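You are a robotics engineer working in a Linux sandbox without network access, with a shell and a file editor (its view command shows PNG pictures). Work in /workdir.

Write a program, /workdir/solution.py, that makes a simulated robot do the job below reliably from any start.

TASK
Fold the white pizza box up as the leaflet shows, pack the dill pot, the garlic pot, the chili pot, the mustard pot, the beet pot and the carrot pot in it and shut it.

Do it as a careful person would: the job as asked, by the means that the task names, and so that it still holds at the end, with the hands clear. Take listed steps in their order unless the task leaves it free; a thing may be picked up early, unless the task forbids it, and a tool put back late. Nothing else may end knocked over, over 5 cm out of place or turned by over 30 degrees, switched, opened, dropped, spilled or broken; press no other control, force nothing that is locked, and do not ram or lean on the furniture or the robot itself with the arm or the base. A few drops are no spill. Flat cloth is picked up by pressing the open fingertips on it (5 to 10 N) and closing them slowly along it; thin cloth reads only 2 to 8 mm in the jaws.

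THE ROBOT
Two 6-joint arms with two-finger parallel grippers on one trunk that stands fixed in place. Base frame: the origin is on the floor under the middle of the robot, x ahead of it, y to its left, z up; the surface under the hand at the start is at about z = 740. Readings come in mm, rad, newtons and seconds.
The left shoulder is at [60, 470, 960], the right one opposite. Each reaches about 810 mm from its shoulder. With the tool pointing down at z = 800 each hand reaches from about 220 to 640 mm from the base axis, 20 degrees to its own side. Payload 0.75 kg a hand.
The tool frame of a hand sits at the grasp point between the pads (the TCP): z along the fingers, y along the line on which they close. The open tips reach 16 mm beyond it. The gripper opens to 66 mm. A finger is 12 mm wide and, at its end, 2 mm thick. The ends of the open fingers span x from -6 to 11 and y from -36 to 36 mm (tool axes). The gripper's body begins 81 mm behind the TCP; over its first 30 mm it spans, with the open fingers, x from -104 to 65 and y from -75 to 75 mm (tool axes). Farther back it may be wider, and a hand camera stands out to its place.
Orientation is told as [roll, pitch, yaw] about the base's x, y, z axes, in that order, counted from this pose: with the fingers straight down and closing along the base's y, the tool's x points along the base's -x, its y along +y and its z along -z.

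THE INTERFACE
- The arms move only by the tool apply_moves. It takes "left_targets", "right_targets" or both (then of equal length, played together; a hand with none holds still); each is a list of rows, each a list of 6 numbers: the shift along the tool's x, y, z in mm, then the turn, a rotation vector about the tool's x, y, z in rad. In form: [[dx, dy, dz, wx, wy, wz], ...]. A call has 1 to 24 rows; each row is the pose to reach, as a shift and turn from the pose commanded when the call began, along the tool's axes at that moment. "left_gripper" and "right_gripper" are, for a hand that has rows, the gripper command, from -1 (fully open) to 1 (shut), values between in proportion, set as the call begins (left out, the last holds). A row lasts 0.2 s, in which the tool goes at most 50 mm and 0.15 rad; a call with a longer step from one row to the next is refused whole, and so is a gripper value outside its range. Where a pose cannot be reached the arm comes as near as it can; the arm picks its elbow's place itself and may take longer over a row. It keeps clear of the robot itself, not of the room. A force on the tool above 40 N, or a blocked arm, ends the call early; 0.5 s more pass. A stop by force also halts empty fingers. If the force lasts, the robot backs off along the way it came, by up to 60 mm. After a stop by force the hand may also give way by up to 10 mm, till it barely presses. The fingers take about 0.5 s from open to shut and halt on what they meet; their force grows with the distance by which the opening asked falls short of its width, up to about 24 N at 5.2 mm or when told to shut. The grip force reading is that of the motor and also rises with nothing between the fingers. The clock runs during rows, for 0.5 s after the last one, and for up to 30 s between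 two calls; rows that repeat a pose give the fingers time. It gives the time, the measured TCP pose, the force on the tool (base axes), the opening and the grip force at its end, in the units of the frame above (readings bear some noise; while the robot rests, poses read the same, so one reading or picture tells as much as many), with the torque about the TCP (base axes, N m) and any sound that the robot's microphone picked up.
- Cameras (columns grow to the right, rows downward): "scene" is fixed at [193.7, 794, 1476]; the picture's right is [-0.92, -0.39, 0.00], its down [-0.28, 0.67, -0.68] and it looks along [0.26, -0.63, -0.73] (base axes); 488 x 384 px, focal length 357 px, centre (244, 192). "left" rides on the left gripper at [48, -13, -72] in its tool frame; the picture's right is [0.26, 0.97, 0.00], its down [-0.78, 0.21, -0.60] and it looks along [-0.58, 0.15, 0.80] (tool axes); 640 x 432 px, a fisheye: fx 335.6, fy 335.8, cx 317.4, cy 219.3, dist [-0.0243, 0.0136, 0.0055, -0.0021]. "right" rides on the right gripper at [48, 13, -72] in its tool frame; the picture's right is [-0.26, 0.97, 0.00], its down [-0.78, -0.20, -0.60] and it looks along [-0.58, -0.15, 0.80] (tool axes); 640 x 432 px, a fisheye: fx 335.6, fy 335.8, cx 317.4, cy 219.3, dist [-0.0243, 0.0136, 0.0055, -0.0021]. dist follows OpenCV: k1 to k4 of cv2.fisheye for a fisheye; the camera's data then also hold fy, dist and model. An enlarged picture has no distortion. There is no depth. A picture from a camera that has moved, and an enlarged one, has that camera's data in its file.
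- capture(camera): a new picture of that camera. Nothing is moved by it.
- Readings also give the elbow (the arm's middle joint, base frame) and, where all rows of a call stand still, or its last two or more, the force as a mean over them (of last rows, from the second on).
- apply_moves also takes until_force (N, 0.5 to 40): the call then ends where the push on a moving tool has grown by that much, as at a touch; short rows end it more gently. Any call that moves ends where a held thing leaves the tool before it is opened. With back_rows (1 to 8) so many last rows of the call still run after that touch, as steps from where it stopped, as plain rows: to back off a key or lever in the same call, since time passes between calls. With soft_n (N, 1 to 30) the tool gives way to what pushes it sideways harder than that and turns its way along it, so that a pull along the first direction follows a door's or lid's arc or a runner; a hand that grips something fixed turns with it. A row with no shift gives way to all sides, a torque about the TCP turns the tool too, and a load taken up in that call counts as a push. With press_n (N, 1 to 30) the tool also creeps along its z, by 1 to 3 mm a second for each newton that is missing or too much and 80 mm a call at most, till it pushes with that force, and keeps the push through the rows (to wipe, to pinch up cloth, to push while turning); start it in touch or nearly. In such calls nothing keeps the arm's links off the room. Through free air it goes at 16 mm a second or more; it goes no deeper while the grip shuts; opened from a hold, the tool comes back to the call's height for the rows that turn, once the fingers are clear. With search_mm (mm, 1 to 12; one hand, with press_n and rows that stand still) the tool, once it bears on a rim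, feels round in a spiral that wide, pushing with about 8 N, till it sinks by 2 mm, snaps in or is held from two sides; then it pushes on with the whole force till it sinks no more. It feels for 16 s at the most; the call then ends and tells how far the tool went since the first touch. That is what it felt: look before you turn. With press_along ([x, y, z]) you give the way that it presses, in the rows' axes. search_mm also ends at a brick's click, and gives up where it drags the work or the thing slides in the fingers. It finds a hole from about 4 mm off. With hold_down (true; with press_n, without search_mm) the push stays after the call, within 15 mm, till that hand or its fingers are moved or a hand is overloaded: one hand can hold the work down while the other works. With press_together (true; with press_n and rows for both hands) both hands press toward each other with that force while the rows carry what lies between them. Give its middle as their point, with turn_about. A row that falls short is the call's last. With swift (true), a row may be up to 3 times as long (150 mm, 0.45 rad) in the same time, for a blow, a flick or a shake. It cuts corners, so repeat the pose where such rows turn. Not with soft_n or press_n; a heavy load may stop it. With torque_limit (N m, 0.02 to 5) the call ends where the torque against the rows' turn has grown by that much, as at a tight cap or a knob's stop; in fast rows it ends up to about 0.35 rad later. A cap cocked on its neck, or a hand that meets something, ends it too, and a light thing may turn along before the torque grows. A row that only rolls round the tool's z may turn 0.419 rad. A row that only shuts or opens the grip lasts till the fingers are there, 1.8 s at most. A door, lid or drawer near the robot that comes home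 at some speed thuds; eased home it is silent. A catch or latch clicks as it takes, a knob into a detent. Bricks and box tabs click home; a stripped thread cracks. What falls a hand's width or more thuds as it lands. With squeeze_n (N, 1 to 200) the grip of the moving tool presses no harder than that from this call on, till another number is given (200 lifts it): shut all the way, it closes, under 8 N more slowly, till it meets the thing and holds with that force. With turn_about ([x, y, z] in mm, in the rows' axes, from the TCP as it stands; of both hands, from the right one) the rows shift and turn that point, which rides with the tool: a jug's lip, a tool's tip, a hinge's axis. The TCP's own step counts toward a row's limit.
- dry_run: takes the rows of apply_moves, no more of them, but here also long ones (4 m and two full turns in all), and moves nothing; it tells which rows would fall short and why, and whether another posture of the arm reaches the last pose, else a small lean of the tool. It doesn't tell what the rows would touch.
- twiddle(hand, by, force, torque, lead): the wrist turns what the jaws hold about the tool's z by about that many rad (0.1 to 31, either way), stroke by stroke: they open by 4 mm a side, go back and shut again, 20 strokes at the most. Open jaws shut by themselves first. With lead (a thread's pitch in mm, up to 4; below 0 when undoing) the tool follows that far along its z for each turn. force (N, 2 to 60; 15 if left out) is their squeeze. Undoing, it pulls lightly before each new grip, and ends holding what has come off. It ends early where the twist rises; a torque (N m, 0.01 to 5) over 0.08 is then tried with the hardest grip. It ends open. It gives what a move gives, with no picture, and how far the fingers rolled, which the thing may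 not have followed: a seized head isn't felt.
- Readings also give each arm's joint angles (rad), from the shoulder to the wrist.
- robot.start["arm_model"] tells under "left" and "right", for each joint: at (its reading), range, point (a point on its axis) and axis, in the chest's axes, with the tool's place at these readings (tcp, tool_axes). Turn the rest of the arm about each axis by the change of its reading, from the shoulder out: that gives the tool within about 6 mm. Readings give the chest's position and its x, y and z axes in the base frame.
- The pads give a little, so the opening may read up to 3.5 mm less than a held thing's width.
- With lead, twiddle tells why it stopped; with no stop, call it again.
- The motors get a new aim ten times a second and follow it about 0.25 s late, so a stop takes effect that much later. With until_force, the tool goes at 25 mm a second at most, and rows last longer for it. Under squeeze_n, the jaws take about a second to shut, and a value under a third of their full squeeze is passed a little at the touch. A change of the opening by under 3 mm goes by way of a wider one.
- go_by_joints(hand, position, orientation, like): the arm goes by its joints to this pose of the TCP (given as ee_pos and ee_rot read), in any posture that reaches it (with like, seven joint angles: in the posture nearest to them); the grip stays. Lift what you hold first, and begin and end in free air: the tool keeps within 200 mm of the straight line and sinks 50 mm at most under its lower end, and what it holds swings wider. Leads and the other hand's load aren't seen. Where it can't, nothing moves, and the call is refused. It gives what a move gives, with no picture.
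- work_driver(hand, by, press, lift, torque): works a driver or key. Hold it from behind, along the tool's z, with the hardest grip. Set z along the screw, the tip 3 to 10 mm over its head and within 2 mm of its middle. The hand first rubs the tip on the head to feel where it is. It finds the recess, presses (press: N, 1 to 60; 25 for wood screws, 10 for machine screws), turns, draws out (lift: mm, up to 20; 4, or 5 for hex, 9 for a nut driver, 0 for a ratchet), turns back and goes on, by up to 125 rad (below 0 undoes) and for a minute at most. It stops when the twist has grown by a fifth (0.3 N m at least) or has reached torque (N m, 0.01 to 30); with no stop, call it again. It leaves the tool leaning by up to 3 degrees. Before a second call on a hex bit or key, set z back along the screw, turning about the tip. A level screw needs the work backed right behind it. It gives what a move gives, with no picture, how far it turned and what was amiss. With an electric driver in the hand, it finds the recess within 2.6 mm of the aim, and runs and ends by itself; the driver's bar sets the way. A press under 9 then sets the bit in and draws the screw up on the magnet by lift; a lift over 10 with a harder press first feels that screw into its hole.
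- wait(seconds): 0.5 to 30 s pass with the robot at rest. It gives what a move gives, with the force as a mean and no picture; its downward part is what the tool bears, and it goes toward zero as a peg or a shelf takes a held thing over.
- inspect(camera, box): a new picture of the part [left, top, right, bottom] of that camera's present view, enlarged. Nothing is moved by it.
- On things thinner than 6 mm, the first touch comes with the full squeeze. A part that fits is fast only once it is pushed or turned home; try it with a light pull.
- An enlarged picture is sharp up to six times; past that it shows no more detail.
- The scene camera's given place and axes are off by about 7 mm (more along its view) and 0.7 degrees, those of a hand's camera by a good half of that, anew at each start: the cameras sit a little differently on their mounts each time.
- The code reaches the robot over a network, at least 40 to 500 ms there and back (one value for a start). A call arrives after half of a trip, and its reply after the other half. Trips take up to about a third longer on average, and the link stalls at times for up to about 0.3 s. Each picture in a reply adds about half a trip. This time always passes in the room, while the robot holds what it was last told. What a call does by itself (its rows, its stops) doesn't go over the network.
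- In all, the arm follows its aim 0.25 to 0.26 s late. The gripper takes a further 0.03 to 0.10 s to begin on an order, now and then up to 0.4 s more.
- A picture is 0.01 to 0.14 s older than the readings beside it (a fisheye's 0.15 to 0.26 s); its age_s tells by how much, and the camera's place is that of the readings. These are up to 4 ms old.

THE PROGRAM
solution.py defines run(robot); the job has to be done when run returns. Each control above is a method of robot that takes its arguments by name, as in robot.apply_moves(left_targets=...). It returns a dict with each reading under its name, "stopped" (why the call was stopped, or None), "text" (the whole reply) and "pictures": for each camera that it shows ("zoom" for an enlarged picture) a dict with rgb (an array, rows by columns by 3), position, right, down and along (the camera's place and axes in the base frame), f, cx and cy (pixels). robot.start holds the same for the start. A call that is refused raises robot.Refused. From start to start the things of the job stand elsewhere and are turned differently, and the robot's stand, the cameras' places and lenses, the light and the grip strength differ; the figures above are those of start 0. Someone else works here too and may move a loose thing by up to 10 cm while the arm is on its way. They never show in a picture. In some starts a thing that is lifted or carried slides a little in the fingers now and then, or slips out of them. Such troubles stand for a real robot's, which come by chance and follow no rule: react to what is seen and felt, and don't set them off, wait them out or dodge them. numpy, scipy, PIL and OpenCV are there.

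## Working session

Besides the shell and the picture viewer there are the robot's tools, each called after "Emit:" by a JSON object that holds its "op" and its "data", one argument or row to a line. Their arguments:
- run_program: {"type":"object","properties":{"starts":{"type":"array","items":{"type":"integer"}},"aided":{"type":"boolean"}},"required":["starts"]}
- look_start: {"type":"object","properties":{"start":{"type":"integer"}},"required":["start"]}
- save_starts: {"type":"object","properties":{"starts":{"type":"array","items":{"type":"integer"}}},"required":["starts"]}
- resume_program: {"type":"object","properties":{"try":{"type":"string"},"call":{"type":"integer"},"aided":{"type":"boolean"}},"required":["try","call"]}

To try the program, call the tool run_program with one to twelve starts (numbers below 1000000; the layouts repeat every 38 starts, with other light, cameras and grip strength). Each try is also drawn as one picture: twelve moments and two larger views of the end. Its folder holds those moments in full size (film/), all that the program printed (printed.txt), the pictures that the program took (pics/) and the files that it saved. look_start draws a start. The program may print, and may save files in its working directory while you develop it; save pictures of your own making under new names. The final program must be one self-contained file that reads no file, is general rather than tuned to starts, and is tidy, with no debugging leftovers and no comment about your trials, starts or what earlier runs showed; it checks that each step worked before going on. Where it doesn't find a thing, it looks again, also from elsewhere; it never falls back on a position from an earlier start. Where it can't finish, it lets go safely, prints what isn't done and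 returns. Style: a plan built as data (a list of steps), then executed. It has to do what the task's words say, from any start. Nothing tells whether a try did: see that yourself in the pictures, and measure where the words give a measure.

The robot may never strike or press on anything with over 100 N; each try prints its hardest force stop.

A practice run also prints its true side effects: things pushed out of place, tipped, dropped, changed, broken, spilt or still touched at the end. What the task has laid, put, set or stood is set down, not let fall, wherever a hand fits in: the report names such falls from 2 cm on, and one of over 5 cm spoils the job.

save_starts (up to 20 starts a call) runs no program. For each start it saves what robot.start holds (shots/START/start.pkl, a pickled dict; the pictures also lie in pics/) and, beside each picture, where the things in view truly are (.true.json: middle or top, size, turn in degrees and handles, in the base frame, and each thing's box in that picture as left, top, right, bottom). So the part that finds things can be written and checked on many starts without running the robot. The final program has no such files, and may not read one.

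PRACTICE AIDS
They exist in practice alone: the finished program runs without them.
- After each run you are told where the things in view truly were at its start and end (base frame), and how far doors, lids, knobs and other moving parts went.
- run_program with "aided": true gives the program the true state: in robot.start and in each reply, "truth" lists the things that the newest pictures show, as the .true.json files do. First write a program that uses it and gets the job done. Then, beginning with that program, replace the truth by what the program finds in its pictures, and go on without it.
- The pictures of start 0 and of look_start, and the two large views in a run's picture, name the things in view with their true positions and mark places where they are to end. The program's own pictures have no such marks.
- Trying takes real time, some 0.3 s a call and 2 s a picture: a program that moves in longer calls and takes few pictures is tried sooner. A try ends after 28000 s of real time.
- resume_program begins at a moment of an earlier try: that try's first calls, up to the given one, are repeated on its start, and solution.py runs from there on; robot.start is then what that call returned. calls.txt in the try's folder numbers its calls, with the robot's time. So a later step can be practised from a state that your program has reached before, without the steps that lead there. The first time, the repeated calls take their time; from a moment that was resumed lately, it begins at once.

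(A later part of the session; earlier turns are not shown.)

```bash
cd /workdir && cat ops.py
```

```text
from core import *
Z=A(0,0,1)
def log(v,*a):
    if v: print(*a)
    with open('log.txt','a') as f: print(*a,file=f)
def G(w): return float(np.clip(1-2*w/66,-1,1))
def U(d): return A(np.cos(np.radians(d)),np.sin(np.radians(d)),0)
def tpose(B):
    b=B.T['box']; c=A(*b['centre']); P=[(A(0,0,0),c)]
    for n,q in (('left side',(-86.5,0)),('right side',(86.5,0)),('front wall',(0,-91.7)),('back wall',(0,91.6))):
        if n in B.T:
            w=A(*B.T[n]['pivot'])
            if np.linalg.norm((c+Rz(b['yaw'])@A(*q,0)-w)[:2])<2.2: P.append((A(*q,0),w))
    m=np.array([p[0] for p in P]); w=np.array([p[1] for p in P]); mm=m-m.mean(0); ww=w-w.mean(0)
    y0=np.radians(b['yaw']); k=4000
    yaw=np.degrees(np.arctan2((mm[:,0]*ww[:,1]-mm[:,1]*ww[:,0]).sum()+k*np.sin(y0),(mm[:,:2]*ww[:,:2]).sum()+k*np.cos(y0)))
    return w.mean(0)-Rz(yaw)@m.mean(0),yaw
def tsync(B):
    c,y=tpose(B)
    if 'off' not in B.x: B.x['off']=(B.c-Rz(B.yaw-y)@c,B.yaw-y)
    t,d=B.x['off']; B.c[:2]=(Rz(d)@c+t)[:2]; B.yaw=y+d
HULL=np.array([(-130,30,-120),(-130,-30,-120),(65,25,-72),(65,-25,-72),(20,75,-81),(20,-75,-81),(-20,75,-81),(-20,-75,-81),(0,35,-200),(0,-35,-200)],float)
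def room(h,p,R):
    """how freely an arm takes this pose: 1 or more is free, below 0 is out of reach"""
    q,m=ik(h,p,R)
    if q is None: return -1+m
    H=p+HULL@R.T; trunk=np.maximum(H[:,0]-180,H[:,2]-900).min()
    return min(m/.15,(L1+L2-4-np.linalg.norm(p-R[:,2]*L3-SH[h]))/30,trunk/15)
class Site:
    """A frame on the box: finger A is planted, finger B lies in direction `head` from it."""
    def __init__(s,B,h,az,names=(),keys=(((-13,0,3),-3,66,0),((-13,0,3),44,45,0),((-40,0,3),30,20,0),((-13,0,90),0,66,0)),arms=('left',),tilts=(0,10,-10,18,-18,25,-25),z=0):
        s.B=B; s.h=h; s.az=az; s.names=names; s.d=0; s.lat=0; s.z=z; s.head=0; s.sync(); s.verbose=True; best=[]
        for arm in arms:
            for s.sg in (1,-1):
                for s.tilt in tilts:
                    m=min(room(arm,*s.pose(*k)) for k in keys); q,_=ik(arm,*s.pose(*keys[0]))
                    best.append((min(m,1)-abs(s.tilt)/40-(abs(q[5])/30 if q is not None else 0),m,arm,s.sg,s.tilt))
        _,m,arm,s.sg,s.tilt=max(best); s.a=B.arm[arm]; log(0,'site',names[0],arm,s.sg,s.tilt,'%.2f'%m)
    def sync(s): s.H=s.B.W(*s.h,s.z); s.Q=Rz(s.B.yaw+s.az); s.u=s.Q[:,0]
    def pose(s,P,phi,w,head=None):
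        head=s.head if head is None else head; pitch=s.tilt
        M=s.Q@Rz(head)@Ry(-phi)@Rx(pitch); e=M[:,0]; z=-M[:,2]; R=np.c_[np.cross(s.sg*e,z),s.sg*e,z]
        lift=2*max(0,np.sin(np.radians(phi)))+5.5*abs(np.sin(np.radians(pitch)))
        return s.H+s.Q@A(*P)+Z*lift+e*w/2-R@TIP,R
    def tip(s,k=-1): return s.Q.T@(s.a.tip(k*s.sg)-s.H)
    def here(s,z=3): t=s.tip(); return A(t[0],t[1],z)
    def phi(s): return np.degrees(np.arcsin(s.sg*s.a.pose()[1][2,1]))
    def say(s,t):
        a=s.a; B=s.B; c,y=tpose(B); t0,d=B.x['off']; c=Rz(d)@c+t0; H=c+Rz(y+d)@A(*s.h,0); r=lambda v:' '.join('%.0f'%x for x in v)
        log(s.verbose,f"{B.n} {t}: A {r(s.tip())} B {r(s.tip(1))} ph {s.phi():.0f} w {a.opening():.0f}/{B.last[a.h+'_gripper_force']:.0f} F {r(s.Q.T@a.force())} |",r([B.T[n]['now'] if n in B.T else -999 for n in s.names]),'|',r((s.Q.T@(H-s.H))[:2]),'%.0f'%(y+d-B.yaw),B.T['box']['tilt'] or '')
    def press(s,way,mode=True,again=True,pull=0,**kw):
        for k in range(3):
            r=s.a.go(way,load=(-s.d*Z-s.lat*s.u+pull,TIP+[0,-s.sg*s.a.opening()/2,0]),stiff=mode,**kw)
            if not r['stopped'] or not again: break
            mode=False
            if 'force' in r['stopped']: s.d*=.75
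        return r
    def fb(s,F,lat=None,k=.4):
        f=s.a.force()
        if not s.B.last['stopped']: s.d+=k*(F-f[2])
        s.d=np.clip(s.d,F-9,F+6)
        if lat is not None: s.lat=lat
    def hover(s,P,phi,w,z=80):
        a=s.a; p,R=a.pose(); via=[]
        if a.tip()[2]<s.H[2]+z-5: a.go([(p+Z*(s.H[2]+z-a.tip()[2]),R)])
        a.to(*s.pose((P[0],P[1],z),phi,w),joint=True,grip=G(w),squeeze_n=200,tol=2,n=1)
    def plant(s,P,phi,w,F=9):
        a=s.a; s.d=s.lat=0; s.P=A(*P)
        a.to(*s.pose((P[0],P[1],P[2]+5),phi,w),step=15,grip=G(w),squeeze_n=200)
        if s.tip()[2]>P[2]+12: s.say('high'); raise RuntimeError('plant')
        a.go([s.pose(P,phi,w)],step=2); s.d=F*.45; s.press([s.pose(P,phi,w)]); s.say('plant')
    def lean(s,phis,F,lat,wmin=-1):
        for phi in phis:
            w=s.a.opening(); s.fb(F,lat); s.press([s.pose(s.here(),phi,w)],'track',wmin<0,ang=.05)
            if s.a.opening()<wmin: s.say('slip'); return False
        s.say('lean'); return True
    def held(s): return s.B.last[s.a.h+'_gripper_force']>5
    def stroke(s,L,th,a0=13,sq=16,F=22,lat=7,top=44,p0=-2.4,w=None):
        """True when the flap's edge slides up the finger instead: the finger then stays planted"""
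        a=s.a; e=L*np.cos(np.radians(th)); w=w or min(66,e+a0+5); s.plant((-a0,0,3),-2.5,w)
        s.fb(10); s.press([s.pose((.5-a0,0,3),-2.5,w-6)]*3,grip=G(w-12),squeeze_n=7)
        w=a.opening(); P=s.here(); s.lat=4
        s.d=F-4; s.press([s.pose(P,p0-2,w),s.pose(P,p0,w)],'track')
        s.fb(F,lat); s.press([s.pose(P,p0,w)]*3,grip=G(w-20),squeeze_n=sq); s.say('squeeze')
        if th>18 and a.opening()<w-14: s.lat=0; s.d=min(s.d,18); s.P=s.here(); return True
        for phi in (4,14,24,34,top):
            s.fb(F,lat); s.press([s.pose(s.here(),phi,a.opening())],'track',False,ang=.06)
            if not s.held() and not s.B.last['stopped']: break
        s.say('lean')
        if s.held(): s.B.wait(8)
        s.release(); return False
    def release(s,w=66):
        s.lat=0; s.d=min(s.d,8); P=s.here(); ph=s.phi(); s.press([s.pose(P,ph,s.a.opening())]); s.jaws(P,ph,w,9,30)
        P=s.home(ph,w); s.d=0; s.a.go([s.pose(P+Z*12,ph,w),s.pose(P+A(8,0,55),0,w)]); s.say('released')
    def home(s,phi,w):
        g=s.P+s.Q.T@(s.B.x['home']-s.B.c); g[2]=3; d=g-s.here()
        if np.linalg.norm(d)>5:
            s.fb(9); s.press([s.pose(g,phi,w)],False,pull=3*s.Q@d/np.linalg.norm(d),step=12)
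        return s.here()
    def raise_(s,L,a0=13,ang=None):
        s.hover((-a0,0),-3,min(66,L+a0+5)); ang=ang or (lambda:sum(s.B.T[n]['now'] for n in s.names))
        for k in range(7):
            th=ang()
            if th>38: break
            if s.stroke(L,th,a0): return
            tsync(s.B); s.sync()
        w=min(66,L*np.cos(np.radians(th))+15); s.plant((-10,0,3),-1,w,F=25); s.d=18
        s.jaws(s.P,0,w-14,18,7); s.say('start')
    def clamp(s,top=42):
        P=s.P; s.press([s.pose(P,-2,s.a.opening())],'track',squeeze_n=200)
        if s.a.opening()>30: s.jaws(P,-2,26,17,10)
        s.press([s.pose(P,8,s.a.opening())],'track'); s.jaws(P,8,3,17,10); s.say('clamp')
        s.press([s.pose(P,8,2)]*2,grip=1,squeeze_n=200)
        for ph in (25,top): s.fb(16); s.press([s.pose(P,ph,2)],'track',ang=.08)
        s.say('lean'); s.B.wait(5); s.d=12; s.press([s.pose(P,4,2)],'track'); s.jaws(P,4,50,9,25); s.say('open')
        s.d=0; s.a.go([s.pose(P+Z*5,4,50)])
    def jaws(s,P,phi,w,F,step=7):
        w0=s.a.opening(); n=max(1,int(np.ceil(abs(w-w0)/step)))
        for k in range(1,n+1):
            ww=w0+(w-w0)*k/n; s.fb(F,k=.3); s.press([s.pose(P,phi,ww)],'track',grip=G(ww))
    def over(s,a0,theta,F=20,phi=28,hold=15):
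        s.plant((-a0,0,3),1,66,F=25); P=s.P; s.d=F
        s.jaws(P,3,a0+12,F,12); s.press([s.pose(P,phi,s.a.opening())],'track',ang=.08); s.say('leant')
        t=np.radians(theta); w=(a0*np.sin(t)+1.5+1.5*np.cos(t))/np.sin(t-np.radians(phi))
        s.jaws(P,phi,w+6,F)
        a0=-s.tip()[0]; s.jaws(P,phi,(a0*np.sin(t)+1.5+1.5*np.cos(t))/np.sin(t-np.radians(phi))+1,F); s.say('over')
        for t in range(0,hold,30): s.B.wait(min(30,hold-t))
        s.d=8; s.press([s.pose(P,phi,s.a.opening())],'track'); s.jaws(P,phi,a0+8,9,8); s.press([s.pose(P,8,s.a.opening())],'track'); s.jaws(P,8,66,8,20); s.say('opened')
        s.d=0; s.a.go([s.pose(P+Z*77,8,66)]); s.verbose=True; s.say('left')
def side(B,m,v=False,over=146):
    tsync(B); f=Site(B,(m*86.5,0),0 if m>0 else 180,['right side' if m>0 else 'left side']); f.verbose=v
    f.raise_(47.9); f.clamp(); tsync(B); f.sync()
    for k in range(3):
        f.over(40,over+4*k); tsync(B); f.sync()
        if B.T[f.names[0]]['now']>80: break
        shift(B,B.x['home']); f.sync(); f.hover((-40,0),1,66)
PASS=[(36,(7,48),(24,-15.8),((0,22),(18,25),(38,36),(58,45),(75,48)),0,8),(66,(-23,23),(40,5),((55,26),(80,26),(105,29),(127,32)),-28,8),(78,(-41,27),(25,25),((90,32),(112,35),(128,38),(139,41)),-8,15)]
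def ear(B,m,n,v=True):
    """m: +1 right, n: +1 back. Site x = along the unfolded ear, y = +-inward"""
    nm=('right' if m>0 else 'left'); k=m*n; names=[nm+(' back ear' if n>0 else ' front ear'),nm+' side']
    for attempt in range(5):
        todo=[p for p in PASS if B.T[names[0]]['now']<p[0]]
        if not todo: return
        _,a,b,path,back,hold=todo[0]
        tsync(B); P=A(a[0],k*a[1],3); pts=[A(*b,0)]+[r*U(e)+1.5*U(e-90) for e,r in path]; d=[p-A(*a,0) for p in pts]
        steps=[(k*np.degrees(np.arctan2(p[1],p[0])),min(66,np.linalg.norm(p))) for p in d]; ph=lambda w:np.degrees(1.8/max(w,20))
        f=Site(B,(m*86.5,n*88.2),90*n,names,[(P,2,w,h) for h,w in steps]); f.verbose=v
        f.head=steps[0][0]; o=P+7*U(f.head); f.hover(o,1.5,66); f.a.go([f.pose(o+Z*12,1.5,66)],step=15); f.plant(P,1.5,66,F=25); f.d=17
        for f.head,w in steps[1:]:
            f.press([f.pose(P,ph(w),f.a.opening())],'track',ang=.08); f.fb(19)
            f.press([f.pose(P,ph(w),w)]*2,'track',grip=G(w)); f.say('ear')
        B.wait(hold); f.jaws(P,5,26,14,20); f.head+=k*back; f.press([f.pose(P,4,26)],'track'); f.jaws(P,3,56,9,15)
        f.d=0; f.a.go([f.pose((P[0],P[1],80),3,56)]); f.verbose=True; f.say('left')
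def shift(B,to):
    tsync(B); d=to-B.c
    if np.hypot(*d[:2])<14: return
    f=Site(B,(0,0),-90,['left side']); f.verbose=False; f.hover((0,0),3,20); f.plant((0,0,3),3,20); f.fb(8); g=f.Q.T@d; g[2]=3
    f.press([f.pose(g,3,20)],False,pull=3*d/np.linalg.norm(d),step=12); f.d=0; f.a.go([f.pose(f.here(80),3,20)]); f.say('shifted'); tsync(B)
def shot(B,name,at=(0,0),spin=0,hgt=200,tilt=10):
    a=B.L; t=B.W(*at,0); sh=SH['left']; p,R=a.pose()
    if p[2]<830: a.go([(A(p[0],p[1],840),R)])
    R=Rz(B.yaw+spin)@Ry(tilt)@R0; look=R@MOUNT['left'][1][:,2]; p0=t-look*hgt/-look[2]-R@MOUNT['left'][0]
    for shift in range(0,300,20):
        p=p0+(sh-t)*[1,1,0]/np.linalg.norm((sh-t)[:2])*shift; p[0]=max(p[0],260)
        if ik('left',p,R)[1]>.1: break
    a.go([(p,R)],joint=True,free=True,grip=-1); a.grip(-1,1); pic=a.look(); tsync(B)
    pickle.dump((pic.d,pic.p,pic.R,B.c,B.yaw,B.T),open(f'shot_{name}.pkl','wb')); cv2.imwrite(f'shot_{name}.png',pic.rgb[...,::-1]); return pic
def anchor(B,h='left'):
    a=B.arm[h]; p,R=a.read(); p=p+Z*20
    B.last=B.r.go_by_joints(hand=h,position=p.tolist(),orientation=R2rpy(R).tolist()); B.n+=1; B.upd(B.last); a.cmd=(p,R); a.dir=np.zeros(6)
def now(B,*n): return [B.T[k]['now'] for k in n]
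def chain(t1,t2,t3,r):
    """point on the inner wall's upper face, r from its hinge; site x outward, z up"""
    d=lambda t:A(np.cos(np.radians(t)),0,np.sin(np.radians(t)))
    return Z*1.5+47.9*d(t1)+6.8*d(t1+t2)+r*d(t1+t2+t3)+1.5*d(t1+t2+t3-90)
FN=['front wall','wall top','inner wall','left front ear','right front ear','left side','right side']
def front(B,v=True,lean=40,extra=0):
    tsync(B); f=Site(B,(0,-144),-90,['wall top','inner wall']); f.verbose=False
    f.raise_(47.5); f.clamp(); tsync(B); f.sync(); f.verbose=v; f.over(38,150)
    shift(B,B.x['home']); tsync(B); f=Site(B,(0,-91.7),-90,FN); f.verbose=v; f.hover((0,0),-2,66,z=70)
    for k in range(5):
        t=now(B,*FN[:3]); th=t[0]; e=max(chain(*t,0)[0]+1,chain(*t,45)[0]-5)
        a0=min(14,63-e); f.a.go([f.pose((8-a0,0,60),-2.5,66),f.pose((8-a0,0,45),-2.5,66),f.pose((-a0,0,12),-2.5,66)],step=15)
        if th>38: f.plant((-a0,0,3),0,66,F=25); f.d=16; break
        if f.stroke(55,th,a0=a0,w=66): break
        tsync(B); f.sync()
    P=f.P; f.press([f.pose(P,-2,f.a.opening())],'track',squeeze_n=200); f.jaws(P,-2,min(36,f.a.opening()),16)
    if lean<20:
        f.press([f.pose(P,lean,f.a.opening())],'track',squeeze_n=200); a0=-f.tip()[0]; f.jaws(P,lean,a0+2+52*np.tan(np.radians(lean-5)),16); f.say('upright'); B.wait(15); f.say('held')
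        f.jaws(P,lean,66,9,15); f.d=0; f.a.go([f.pose(P+A(-10,0,50),lean,66),f.pose(P+A(-10,0,100),lean,66)]); f.say('left'); return
    f.press([f.pose(P,40,f.a.opening())],'track',ang=.08,squeeze_n=200); f.say('leant')
    a0=-f.tip()[0]; f.jaws(P,40,(27+.819*a0-1.7-extra),16); f.say('upright'); B.wait(15)
    f.jaws(P,40,66,9,12); f.d=0; f.a.go([f.pose(P+A(-45,0,55),40,66),f.pose(P+A(-25,0,100),10,66)]); f.say('left')
def roll(B):
    tsync(B); f=Site(B,(0,-91.7),-90,FN); a=f.a; t1,t2,t3=now(B,*FN[:3]); r=35
    P=chain(t1,t2,t3,r); f.hover(P+A(8,0,0),10,58,z=P[2]+25); f.say('hover')
    for u in (0,.25,.5,.75,1):
        P=chain(t1+(88-t1)*u,t2,t3+(100-t3)*u,r); a.go([f.pose(P,10,58)],step=6); f.say('roll')
    for t,ph in ((112,8),(124,3),(136,0)):
        P=chain(88,t2,t,r-3); a.go([f.pose(P,ph,58)],step=6); f.say('down')
    B.zoom_at(f.H,110)
    for w in (44,34,26,18,10):
        a.go([f.pose((min(P[0]+(58-w),4-w) if w<34 else P[0],0,22),0,w)]*2,grip=G(w)); f.say('pinch')
    a.grip(1,3); f.say('full'); B.zoom_at(f.H,110); return f
def reclose(B,m,hold=3,v=False):
    tsync(B); f=Site(B,(m*86.5,0),0 if m>0 else 180,['right side' if m>0 else 'left side']); f.verbose=v
    f.hover((-22,0),2,66,z=75); f.plant((-22,0,3),2,66,F=20); P=f.P; f.d=12
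    f.jaws(P,9,22,12,15); f.say('closed'); B.wait(hold); f.jaws(P,5,56,9,20); f.d=0; f.a.go([f.pose(P+Z*75,5,56)]); f.verbose=True; f.say('left')
def roll2(B):
    tsync(B); f=Site(B,(0,-91.7),-90,FN); a=f.a; t1,t2,t3=now(B,*FN[:3]); r=42; w=62
    P=chain(t1,t2,t3,r); f.hover(P+A(8,0,0),5,w,z=P[2]+25); f.say('hover'); a.to(*f.pose(P+A(3,0,2),5,w))
    for dx,z in ((-10,P[2]-3),(-20,P[2]-7),(-30,P[2]-12),(-40,62),(-50,56),(-56,50),(-60,43)):
        a.go([f.pose((P[0]+dx,0,z),5,w)],step=5); f.say('roll')
    B.zoom_at(f.H,110); tsync(B); f.sync(); x=f.tip()[0]
    for z in (36,30,24):
        a.go([f.pose((x,0,z),0,w)],step=4); f.say('down')
    B.zoom_at(f.H,110); tsync(B); f.sync(); x=f.tip()[0]
    for ww in (50,40,32,24,16,10):
        a.go([f.pose((max(x,3-ww),0,18),0,ww)]*2,grip=G(ww)); f.say('pinch')
    a.grip(1,3); f.say('full'); B.zoom_at(f.H,110); return f
def wing(B,m,v=False,over=146):
    tsync(B); f=Site(B,(m*82.3,240),0 if m>0 else 180,['right lid wing' if m>0 else 'left lid wing']); f.verbose=v
    f.raise_(39.5); f.clamp(); tsync(B); f.sync()
    if over: f.over(38,over)
def roll3(B,phi=25,r=37):
    tsync(B); f=Site(B,(0,-91.7),-90,FN,keys=(((0,0,80),25,60,0),((-40,0,20),0,50,0))); a=f.a; t1,t2,t3=now(B,*FN[:3]); w=52
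    E=chain(t1,t2,t3,45); P=E+A(10,0,-5) if t1+t2+t3<125 else chain(t1,t2,t3,r)+A(3,0,1)
    f.hover(P+A(8,0,0),phi,w,z=P[2]+20); a.to(*f.pose(P+A(6,0,0),phi,w)); f.say('ready'); end=A(-r-5,0,58)
    for u in (.2,.4,.6,.8,1):
        a.go([f.pose(P+(end-P)*u+Z*14*u*(1-u),phi*min(1,2-1.7*u),w)],step=5); f.say('roll')
    tsync(B); f.sync(); x=f.tip()[0]
    for z in (52,46,40):
        a.go([f.pose((x,0,z),0,w)],step=3); f.say('down')
    tsync(B); f.sync(); x=f.tip()[0]; B.zoom_at(f.H,110)
    for ww,z in ((41,38),(38,32),(34,26),(29,20),(23,16),(16,14),(10,14)):
        a.go([f.pose((max(x,3-ww),0,z),0,ww)]*2,grip=G(ww)); f.say('pinch')
        if f.tip()[2]>z+14: break
    a.grip(1,3); f.say('full'); B.zoom_at(f.H,110); return f
def begin(robot):
    B=Bot(robot); B.sc={k:np.array(v) for k,v in robot.start['pictures']['scene'].items() if k in('position','right','down','along','f','cx','cy')}
    B.c=A(*B.T['box']['centre']); B.c[2]=740; B.yaw=B.T['box']['yaw']; B.survey(); return B
KNOWN={'left front ear','right back ear','wall top','right side','front wall','left back ear','lid','back wall','right front ear','left side','inner wall','left lid wing','right lid wing'}
def tongue(B,v=False):
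    n=[k for k,t in B.T.items() if 'now' in t and k not in KNOWN]; log(1,n,[B.inv(A(*B.T[k]['pivot'])) for k in n])
    tsync(B); f=Site(B,(0,311),90,n[:1]); f.verbose=v
    f.raise_(42.3); f.clamp(); tsync(B); f.sync(); f.over(38,155)
def roll4(B,r=32,low=0):
    tsync(B); f=Site(B,(0,-91.7),-90,FN,keys=(((10,0,80),5,46,0),((-60,0,20),0,46,0))); a=f.a; t1,t2,t3=now(B,*FN[:3]); w=r+15
    P=chain(t1,t2,t3,r); f.hover(P+A(8,0,0),4,w,z=P[2]+25); a.to(*f.pose(P+A(4,0,2),4,w)); f.say('ready'); x=P[0]
    for dx,z in ((-9,P[2]-4),(-10,61),(-10,57),(-10,54.5),(-10,52),(-9,49),(-7,45),(-4,41)):
        x+=dx; a.go([f.pose((x,0,min(z,P[2])-low),4,w)],step=4); f.say('roll')
    x=f.tip()[0]; B.zoom_at(f.H,110)
    for ww,z,d in ((r+5,37,4),(r+2,30,7),(r,24,9),(27,20,9),(22,16,9),(16,13,8),(10,13,6)):
        f.d=d; f.press([f.pose((x+(r+5-ww)*.5,0,z),0,ww)]*2,'track',grip=G(ww)); f.say('pinch')
        if f.tip()[2]>z+14: break
    a.grip(1,3); f.say('full'); B.zoom_at(f.H,110); P=f.here(f.tip()[2]); f.d=0
    f.a.go([f.pose(P-A(12,0,-2),0,34)]*3,grip=G(34)); f.say('open'); a.go([f.pose(P+A(-12,0,80),0,34)]); f.say('off')
    if B.T['inner wall']['now']+B.T['wall top']['now']>140:
        tsync(B); f.sync(); f.head=90; f.hover((-3,-15),0,30,z=70); f.d=0; a.to(*f.pose((-3,-15,54),0,30)); f.d=12; f.press([f.pose((-3,-15,50),0,30)]); f.say('top'); f.d=0; a.go([f.pose((-3,-15,90),0,30)]); f.say('off')
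    return B.T['inner wall']['now']+B.T['wall top']['now']>160
def view(h,t,dist,az,elev,roll=0):
    """tool pose whose camera looks at t from this side"""
    mp,mR=MOUNT[h]; d=-(U(az)*np.cos(np.radians(elev))+Z*np.sin(np.radians(elev))); r=U(az-90)
    C=np.c_[r,np.cross(d,r),d]@Rz(roll)@Rx(-10); R=C@mR.T
    return t-d*dist-R@mp,R
def survey_right(B):
    a=B.R; views=[]; Q=Rz(B.yaw)
    for tgt,da,elev,roll,dist in (((0,-60),0,45,0,280),((0,-90),35,40,-30,260),((0,-40),-25,55,40,260),((0,-100),10,35,-60,250),((0,-80),-10,40,60,240)):
        t=B.W(*tgt,0); az=np.degrees(np.arctan2(*(SH['right']-t)[1::-1]))
        for k in range(12):
            p,R=view('right',t,dist+15*k,az+da*(1-k/14),max(25,elev-2.5*k),roll)
            if room('right',p,R)>.7 and p[2]>830: break
        else: continue
        a.go([(p,R)],joint=True,free=True); a.grip(-1,2); pic=a.look()
        pp,RR,i=fit_cam(pic,Q.T@(pic.p-B.c),Q.T@pic.R,MP,MN); print('rv',k,i['good'],i['nvis'])
        if i['good']>.5*i['nvis']: views.append((pic,MP[i['ok']],i['tgt'],i['nv'][i['ok']]))
    a.calibrate(views,B.c,B.yaw,True); park(B,'right')
def park(B,h):
    s=1 if h=='left' else -1; B.arm[h].go([(A(330,s*(470 if s>0 else 300),1010),Rz(-s*20)@R0)],joint=True)
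def hold(B,at=(-35,-25)):
    a=B.R; t=B.W(*at,3); az=np.degrees(np.arctan2(*(t-SH['right'])[1::-1]))
    for tilt in range(15,41,3):
        R=max((tool(az,tilt,sp) for sp in (155,-155)),key=lambda R:room('right',t-R@TIP,R)); p=t-R@TIP
        if room('right',p,R)>.6: break
    a.go([(p+A(0,-60,150),R)],joint=True,grip=1); a.to(p+Z*8,R,via=[(p+Z*90,R)],step=20); a.go([(p,R)],step=2)
    d=14
    for k in range(3):
        a.go([(p,R)],load=(-d*Z,TIP),stiff=True); d=np.clip(d+.5*(20-a.force()[2]),10,26)
    log(1,'hold',tilt,B.inv(a.tip()),a.force())
def unhold(B):
    a=B.R; p,R=a.pose(); a.go([(p+Z*6,R),(p-R[:,2]*70+Z*6,R),(p-R[:,2]*110+A(0,-90,0),R)]); park(B,'right')
LN=['back wall','lid','lid flap','left lid wing','right lid wing','left back ear','right back ear','left side','right side']
def corner(al):
    d=lambda t:A(np.cos(np.radians(t)),0,np.sin(np.radians(t)))
    return Z*1.5+48.5*d(min(al,90))+171*d(al),d(al),d(al-90)
def lid(B):
    tsync(B); hold(B); tsync(B); f=Site(B,(0,91.6),90,LN,keys=(((220,0,15),10,3,0),((126,0,190),35,3,0),((-120,0,60),25,50,0))); a=f.a
    Bp=lambda P,phi,w:f.pose(P-w*A(np.cos(np.radians(phi)),0,np.sin(np.radians(phi))),phi,w)
    g=lambda al,phi:f.pose(corner(al)[0]+13*A(-np.sin(np.radians(phi)),0,np.cos(np.radians(phi)))-A(1,0,0),phi,2)
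    f.hover((205,0),5,30,z=75); a.to(*g(0,5),step=15); a.grip(1,4); f.say('grasp')
    for al,phi in ((8,10),(18,15),(30,22),(42,28),(55,35)): a.go([g(al,phi)],step=15); f.say('lift')
    B.wait(5); a.go([g(40,30),g(28,25)],step=15); a.grip(G(40),3); p,R=a.pose(); a.go([(p-R[:,2]*55,R)],grip=-1); f.say('let go')
    al=sum(now(B,'back wall','lid'))
    def push(al,phi,out=0):
        C,d,n=corner(al); up=A(-np.sin(np.radians(phi)),0,np.cos(np.radians(phi))); e=A(up[2],0,-up[0])
        P=C-22*up+(1+out)*e if al<90+phi else C-22*d+(1.5+out)*n
        return Bp(P,phi,66)
    p,R=push(al,-20,8); a.go([(p-R[:,2]*65,R)],joint=True); a.go([(p,R)],step=15); f.say('behind')
    for t in (45,60,75,90,100,110,122): a.go([push((al+t)/2,np.interp((al+t)/2,(30,80),(-20,0))),push(t,np.interp(t,(30,80),(-20,0)))],step=20); al=t; f.say('push')
    B.zoom_at(B.c+Z*80,200); unhold(B)
    for t,phi in ((135,5),(145,10),(153,15),(160,15),(165,15),(170,12),(175,8),(180,5)):
        a.go([push(t,phi)],step=8); f.say('shut')
        if t in(153,170): B.zoom_at(B.c+Z*50,150)
    f.d=8; f.press([push(181,5)]*2); f.say('pressed'); B.wait(10); B.zoom_at(B.c+Z*50,150); p,R=a.pose()
    for z in (8,25,60,120): a.go([(p+Z*z,R)],step=8); f.say('up')
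def shut_front(B): return B.T['inner wall']['now']+B.T['wall top']['now']>165 and B.T['front wall']['now']>84
def top_pose(f,y=-55,x=-16,z=50,tilt=50):
    t=f.H+f.Q@A(x,y,z); az=np.degrees(np.arctan2(*(t-SH['right'])[1::-1])); n=f.B.yaw+90; az=np.clip(az,n-30,n+30)
    R=tool(az,tilt,-90); return t-R@TIP,R
def roll5(B,r=32,y=30,drag=True):
    tsync(B); f=Site(B,(y,-91.7),-90,FN,keys=(((10,0,80),5,46,0),((-60,0,20),0,46,0))); a=f.a; t1,t2,t3=now(B,*FN[:3]); w=47
    P=chain(t1,t2,t3,r); f.hover(P+A(8,0,0),4,w,z=P[2]+25); a.to(*f.pose(P+A(4,0,2),4,w)); f.say('ready')
    for x,z in ((P[0]-9,P[2]-5),(-2,61),(-12,58),(-22,56),(-31,54),(-35,50),(-35,44)):
        a.go([f.pose((x,0,z),4,w)],step=4); f.say('roll')
    for x,ww,z,d in ((-35,39,37,4),(-34,35,30,7),(-31,31,24,9),(-27,26,20,9),(-22,21,17,9),(-18,15,16,8),(-13,10,16,6)):
        f.d=d; f.press([f.pose((x,0,z),0,ww)]*2,'track',grip=G(ww)); f.say('pinch')
        if f.tip()[2]>z+16: break
    a.grip(1,3); f.say('full'); B.wait(4); f.say('full'); P=f.here(f.tip()[2])
    if drag:
        for z in (11,6): f.d=14; f.press([f.pose((P[0],0,z),0,9)],'track',step=2); f.say('drag')
        f.d=0; P=f.here(f.tip()[2]); f.press([f.pose(P,0,9)],'track')
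    B.zoom_at(f.H,110)
    if not shut_front(B) or B.T['wall top']['now']<82:
        a.grip(1,2,squeeze_n=7); f.say('light'); b=B.R; tsync(B); f.sync(); p,R=top_pose(f,a.pose())
        b.go([(p+A(0,-50,90),R)],joint=True,grip=1,squeeze_n=200); b.to(p+Z*14,R,via=[(p+A(0,-25,40),R)],step=20); log(1,'right tip',f.Q.T@(b.tip()-f.H)); b.go([(p+Z*3,R)],step=3)
        for d in (10,20,28):
            b.go([(p,R)],load=(-d*Z,TIP),stiff=True); f.say('top'); log(1,'   right',f.Q.T@(b.tip()-f.H),b.force())
        B.zoom_at(f.H,130)
        for ww in (9,11,13): a.grip(G(ww),3); f.say('ease')
        b.go([(p+Z*20,R),(p+A(0,-50,90),R)]); f.say('right off'); park(B,'right')
    P=f.here(f.tip()[2]); f.d=0; a.go([f.pose(P-A(10,0,-2),0,30)]*3,grip=G(30),squeeze_n=200); f.say('open')
    if not shut_front(B): a.go([f.pose(P-A(45,0,-4),0,66)]*3,grip=-1); P=P-A(35,0,0)
    a.go([f.pose(P+A(-10,0,80),0,a.opening())]); f.say('off')
    return shut_front(B)
BALLS=np.array([(3,0,5,9),(5,0,-20,19),(5,0,-50,30),(0,52,-96,26),(0,-52,-96,26),(0,0,-100,35),(52,0,-78,24),(-60,0,-108,34),(-105,0,-118,32),(0,0,-150,42),(0,0,-200,45)],float)
def balls(h,p,R):
    q,_=ik(h,p,R); out=np.c_[p+BALLS[:,:3]@R.T,BALLS[:,3]]
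    if q is None: return out
    J=fk(h,q,True)[2]; return np.r_[out,[(*(J[3]+(J[2]-J[3])*u),42) for u in (.2,.4,.6,.8,1)]]
def gap(a,b): return (np.linalg.norm(a[:,None,:3]-b[None,:,:3],axis=2)-a[:,None,3]-b[None,:,3]).min()
def top_pose(f,other,x=-16,z=50):
    best=[]; n=f.B.yaw+90; L=balls('left',*other)
    for X in (-60,-45,60):
        t=f.H+f.Q@A(x,X-f.h[0],z)
        for az in (-40,-25,-10,5,20):
            for tilt in (40,50,58):
                for spin in (-120,-90,-60,0,60,90,120):
                    R=tool(n+az,tilt,spin); p=t-R@TIP; m=min(room('right',p,R),room('right',p+A(0,-50,90),R)+.3); b=balls('right',p,R)
                    if m>0 and (b[1:,2]-b[1:,3]).min()>775: best.append((min(m,1)+min(gap(L,b),45)/30-abs(az)/200-abs(tilt-50)/100,m,gap(L,b),X,az,tilt,spin,p,R))
    best=max(best,key=lambda b:b[0]); log(1,'top',A(*best[1:7])); return best[7:]
```

```bash
cd /workdir && cat solution.py; cat lay.py; python lay.py; ls runs | tail -30; cat v/tops.py
```

```text
import sys,os; sys.path.insert(0,'/workdir')
from ops import *
import traceback
def run(robot):
    S=int(os.getcwd().split('start')[-1])
    out=open('out.txt','w'); sys.stdout=out
    try: job(robot,S)
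    except Exception: traceback.print_exc(file=out)
    out.flush(); sys.stdout=sys.__stdout__
def job(robot,S):
    B=begin(robot); a=B.L; tsync(B); park(B,'left'); survey_right(B); H=B.c.copy(); H[0]=np.clip(H[0],405,425); B.x['home']=H
    full=S in (15,53,3,33)
    shift(B,H); side(B,-1); shift(B,H); side(B,1); shot(B,'sides')
    for m,n in ((1,-1),(-1,-1),(1,1),(-1,1))[0 if full else 2:]: shift(B,H); ear(B,m,n,False)
    print(B.ang()); shot(B,'ears')
    if full: shift(B,H); front(B,False,40,{15:0,53:0,3:3,33:-2}[S]); print(B.ang())
    for k in range(2):
        for m,n in ((-1,'left side'),(1,'right side')):
            if B.T[n]['now']<79.5: reclose(B,m)
        if not full: break
        shift(B,H+A(0,-25,0)); shot(B,'front',(0,-60)); print(B.ang())
        ok=roll5(B,drag=S!=3); shot(B,'rolled',(0,-60)); print(B.ang())
        if ok: break
    else: return
    B.x['home']=H=A(400,165,H[2]); shift(B,H); shot(B,'lid',(0,260),90); print(B.ang())
    wing(B,1); shift(B,H); wing(B,-1); shift(B,H); tongue(B); shot(B,'lid2',(0,260),90); print(B.ang())
    shift(B,A(390,150,H[2])); shot(B,'lid3',(0,200),90); lid(B); shot(B,'shut'); B.wait(20); B.zoom_at(B.c+Z*50,150); print(B.ang())
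import json,glob,numpy as np
def load(s):
    T={}
    for f in sorted(glob.glob(f'/workdir/shots/{s}/pics/*.true.json')+glob.glob(f'/workdir/shots/{s}/*.true.json')):
        d=json.load(open(f)); d=d if isinstance(d,list) else d.get('things',d)
        for t in d: T[t['name'].replace('white pizza box','').strip() or 'box']=t
    return T
if __name__=='__main__':
    from core import *
    for s in range(38):
        T=load(s); b=T['box']; c=np.array(b['centre']); Q=Rz(b['yaw'])
        P=[np.array(t['centre']) for k,t in T.items() if k.endswith(' pot') and t['size'][0]==42]
        dL=[np.hypot(*(p-SH['left'])[:2]) for p in P]; dR=[np.hypot(*(p-SH['right'])[:2]) for p in P]
        print(s,c[:2],b['yaw'],'far %.0f'%max(np.minimum(dL,dR)),' '.join('(%.0f,%.0f)'%tuple((Q.T@(p-c))[:2]) for p in sorted(P,key=lambda p:-(Q.T@(p-c))[1])[:4]),'gap %.0f'%min(np.linalg.norm(p-q) for p in P for q in P if p is not q))
0 [423. 197.] 7.0 far 635 (-164,-178) (73,-245) (-28,-246) (-102,-281) gap 81
1 [365.  83.] -9.0 far 596 (202,-199) (54,-248) (278,-259) (184,-275) gap 78
2 [450. 200.] 12.0 far 681 (60,-240) (-212,-291) (-138,-293) (-46,-299) gap 74
3 [389. 238.] -17.0 far 621 (174,-220) (-28,-243) (47,-299) (243,-328) gap 90
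4 [418. 157.] 16.0 far 636 (-84,-259) (13,-267) (-179,-269) (101,-352) gap 96
5 [485. 162.] 7.0 far 640 (-197,-30) (-220,-190) (-153,-224) (53,-251) gap 75
6 [400. 231.] 30.0 far 658 (-146,-186) (-100,-247) (-3,-258) (-236,-261) gap 77
7 [500. 340.] 33.0 far 691 (-237,-139) (-189,-253) (-37,-287) (-305,-288) gap 85
8 [442. 126.] -26.0 far 608 (156,-161) (275,-211) (72,-214) (-23,-245) gap 94
9 [453. 257.] 24.0 far 679 (-226,-143) (-314,-265) (-119,-274) (-4,-309) gap 76
10 [359. 170.] -20.0 far 576 (173,-226) (59,-282) (239,-290) (373,-325) gap 80
11 [379. 112.] -3.0 far 669 (241,-190) (42,-225) (44,-316) (204,-321) gap 71
12 [378. 223.] 3.0 far 659 (152,-211) (76,-230) (-59,-263) (36,-321) gap 78
13 [459. 187.] -32.0 far 622 (181,-170) (250,-253) (148,-259) (78,-306) gap 84
14 [450.  65.] 10.0 far 632 (-193,-96) (-197,-177) (110,-227) (-66,-258) gap 73
15 [395. 236.] -11.0 far 639 (166,-229) (23,-257) (61,-322) (167,-330) gap 75
16 [429. 230.] 14.0 far 672 (-202,-201) (52,-250) (-124,-279) (13,-375) gap 100
17 [477. 135.] -1.0 far 672 (-131,-212) (180,-285) (66,-286) (-80,-343) gap 104
18 [403. 110.] 30.0 far 651 (-226,-196) (-150,-232) (-63,-258) (64,-304) gap 84
19 [447. 289.] 35.0 far 694 (-195,-133) (-328,-166) (-254,-183) (41,-240) gap 76
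20 [349. 233.] 2.0 far 682 (178,-124) (209,-254) (121,-333) (-16,-390) gap 89
21 [452. 306.] 37.0 far 673 (-220,-61) (-223,-163) (-141,-219) (-266,-224) gap 74
22 [478. 139.] -7.0 far 580 (-135,-199) (-52,-245) (61,-254) (131,-317) gap 82
23 [423. 140.] -11.0 far 705 (256,-167) (-60,-219) (302,-245) (86,-254) gap 79
24 [409. 153.] -5.0 far 655 (166,-183) (94,-256) (188,-327) (97,-332) gap 76
25 [362.  46.] -24.0 far 702 (389,-60) (303,-131) (209,-169) (125,-217) gap 86
26 [407. 150.] 10.0 far 696 (-111,-175) (-136,-237) (184,-263) (73,-297) gap 66
27 [420. 114.] 22.0 far 636 (-188,-129) (-134,-231) (-48,-247) (-228,-260) gap 74
28 [468. 277.] 24.0 far 675 (-202,-177) (-100,-227) (-32,-258) (-141,-290) gap 75
29 [448. 229.] 29.0 far 652 (-257,-206) (-56,-262) (-279,-287) (-199,-298) gap 80
30 [517. 211.] -8.0 far 638 (-84,-234) (76,-282) (-81,-340) (12,-352) gap 92
31 [412.  81.] 13.0 far 674 (-134,-232) (163,-274) (-84,-321) (-180,-327) gap 72
32 [431. 189.] 25.0 far 639 (-198,-197) (-238,-279) (6,-290) (-168,-311) gap 77
33 [432. 262.] -2.0 far 674 (135,-240) (-83,-249) (-0,-330) (-78,-340) gap 78
34 [464. 158.] -7.0 far 605 (-143,-268) (128,-270) (-50,-348) (102,-363) gap 79
35 [482. 101.] -6.0 far 604 (-146,-190) (52,-232) (-49,-278) (151,-300) gap 83
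36 [353. 254.] -3.0 far 679 (208,-77) (39,-277) (174,-287) (286,-328) gap 98
37 [418. 246.] -25.0 far 631 (204,-51) (82,-245) (-30,-261) (193,-282) gap 84
038_start15
039_start15
040_start15
041_start15
042_start15
043_start15
044_start15
045_start15
046_start15
047_start15
048_start129
048_start53
048_start91
049_start12
049_start15
049_start3
049_start33
049_start53
049_start91
050_start12
050_start15
050_start3
050_start33
050_start53
051_start15
051_start23
051_start24
051_start3
051_start33
051_start53
import sys; sys.path.insert(0,'/workdir')
from core import *
from lay import load
def top(pic,x0=150,x1=850,y0=-450,y1=850,s=4,z=740):
    Y,X=np.meshgrid(np.arange(y1,y0,-s),np.arange(x1,x0,-s)); P=np.stack([X,Y,np.full(X.shape,z)],-1)
    return samp(pic.rgb,pic.proj(P)).astype('u1')
if __name__=='__main__':
    ims=[]
    for s in range(38):
        st=pickle.load(open(f'/workdir/shots/{s}/start.pkl','rb')); im=np.ascontiguousarray(top(Pic(st['pictures']['scene'])))
        for x in (230,280,330,600,700): cv2.line(im,(0,(850-x)//4),(12,(850-x)//4),(255,255,0),1)
        for sh in SH.values(): cv2.circle(im,(int((850-sh[1])/4),int((850-sh[0])/4)),150,(0,255,255),1)
        cv2.putText(im,str(s),(14,14),0,.55,(0,255,0),2); ims.append(im)
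    ims+=[ims[0]*0]*2
    cv2.imwrite('/workdir/v/a.png',np.vstack([np.hstack(ims[i:i+5]) for i in range(0,40,5)])[...,::-1])
```

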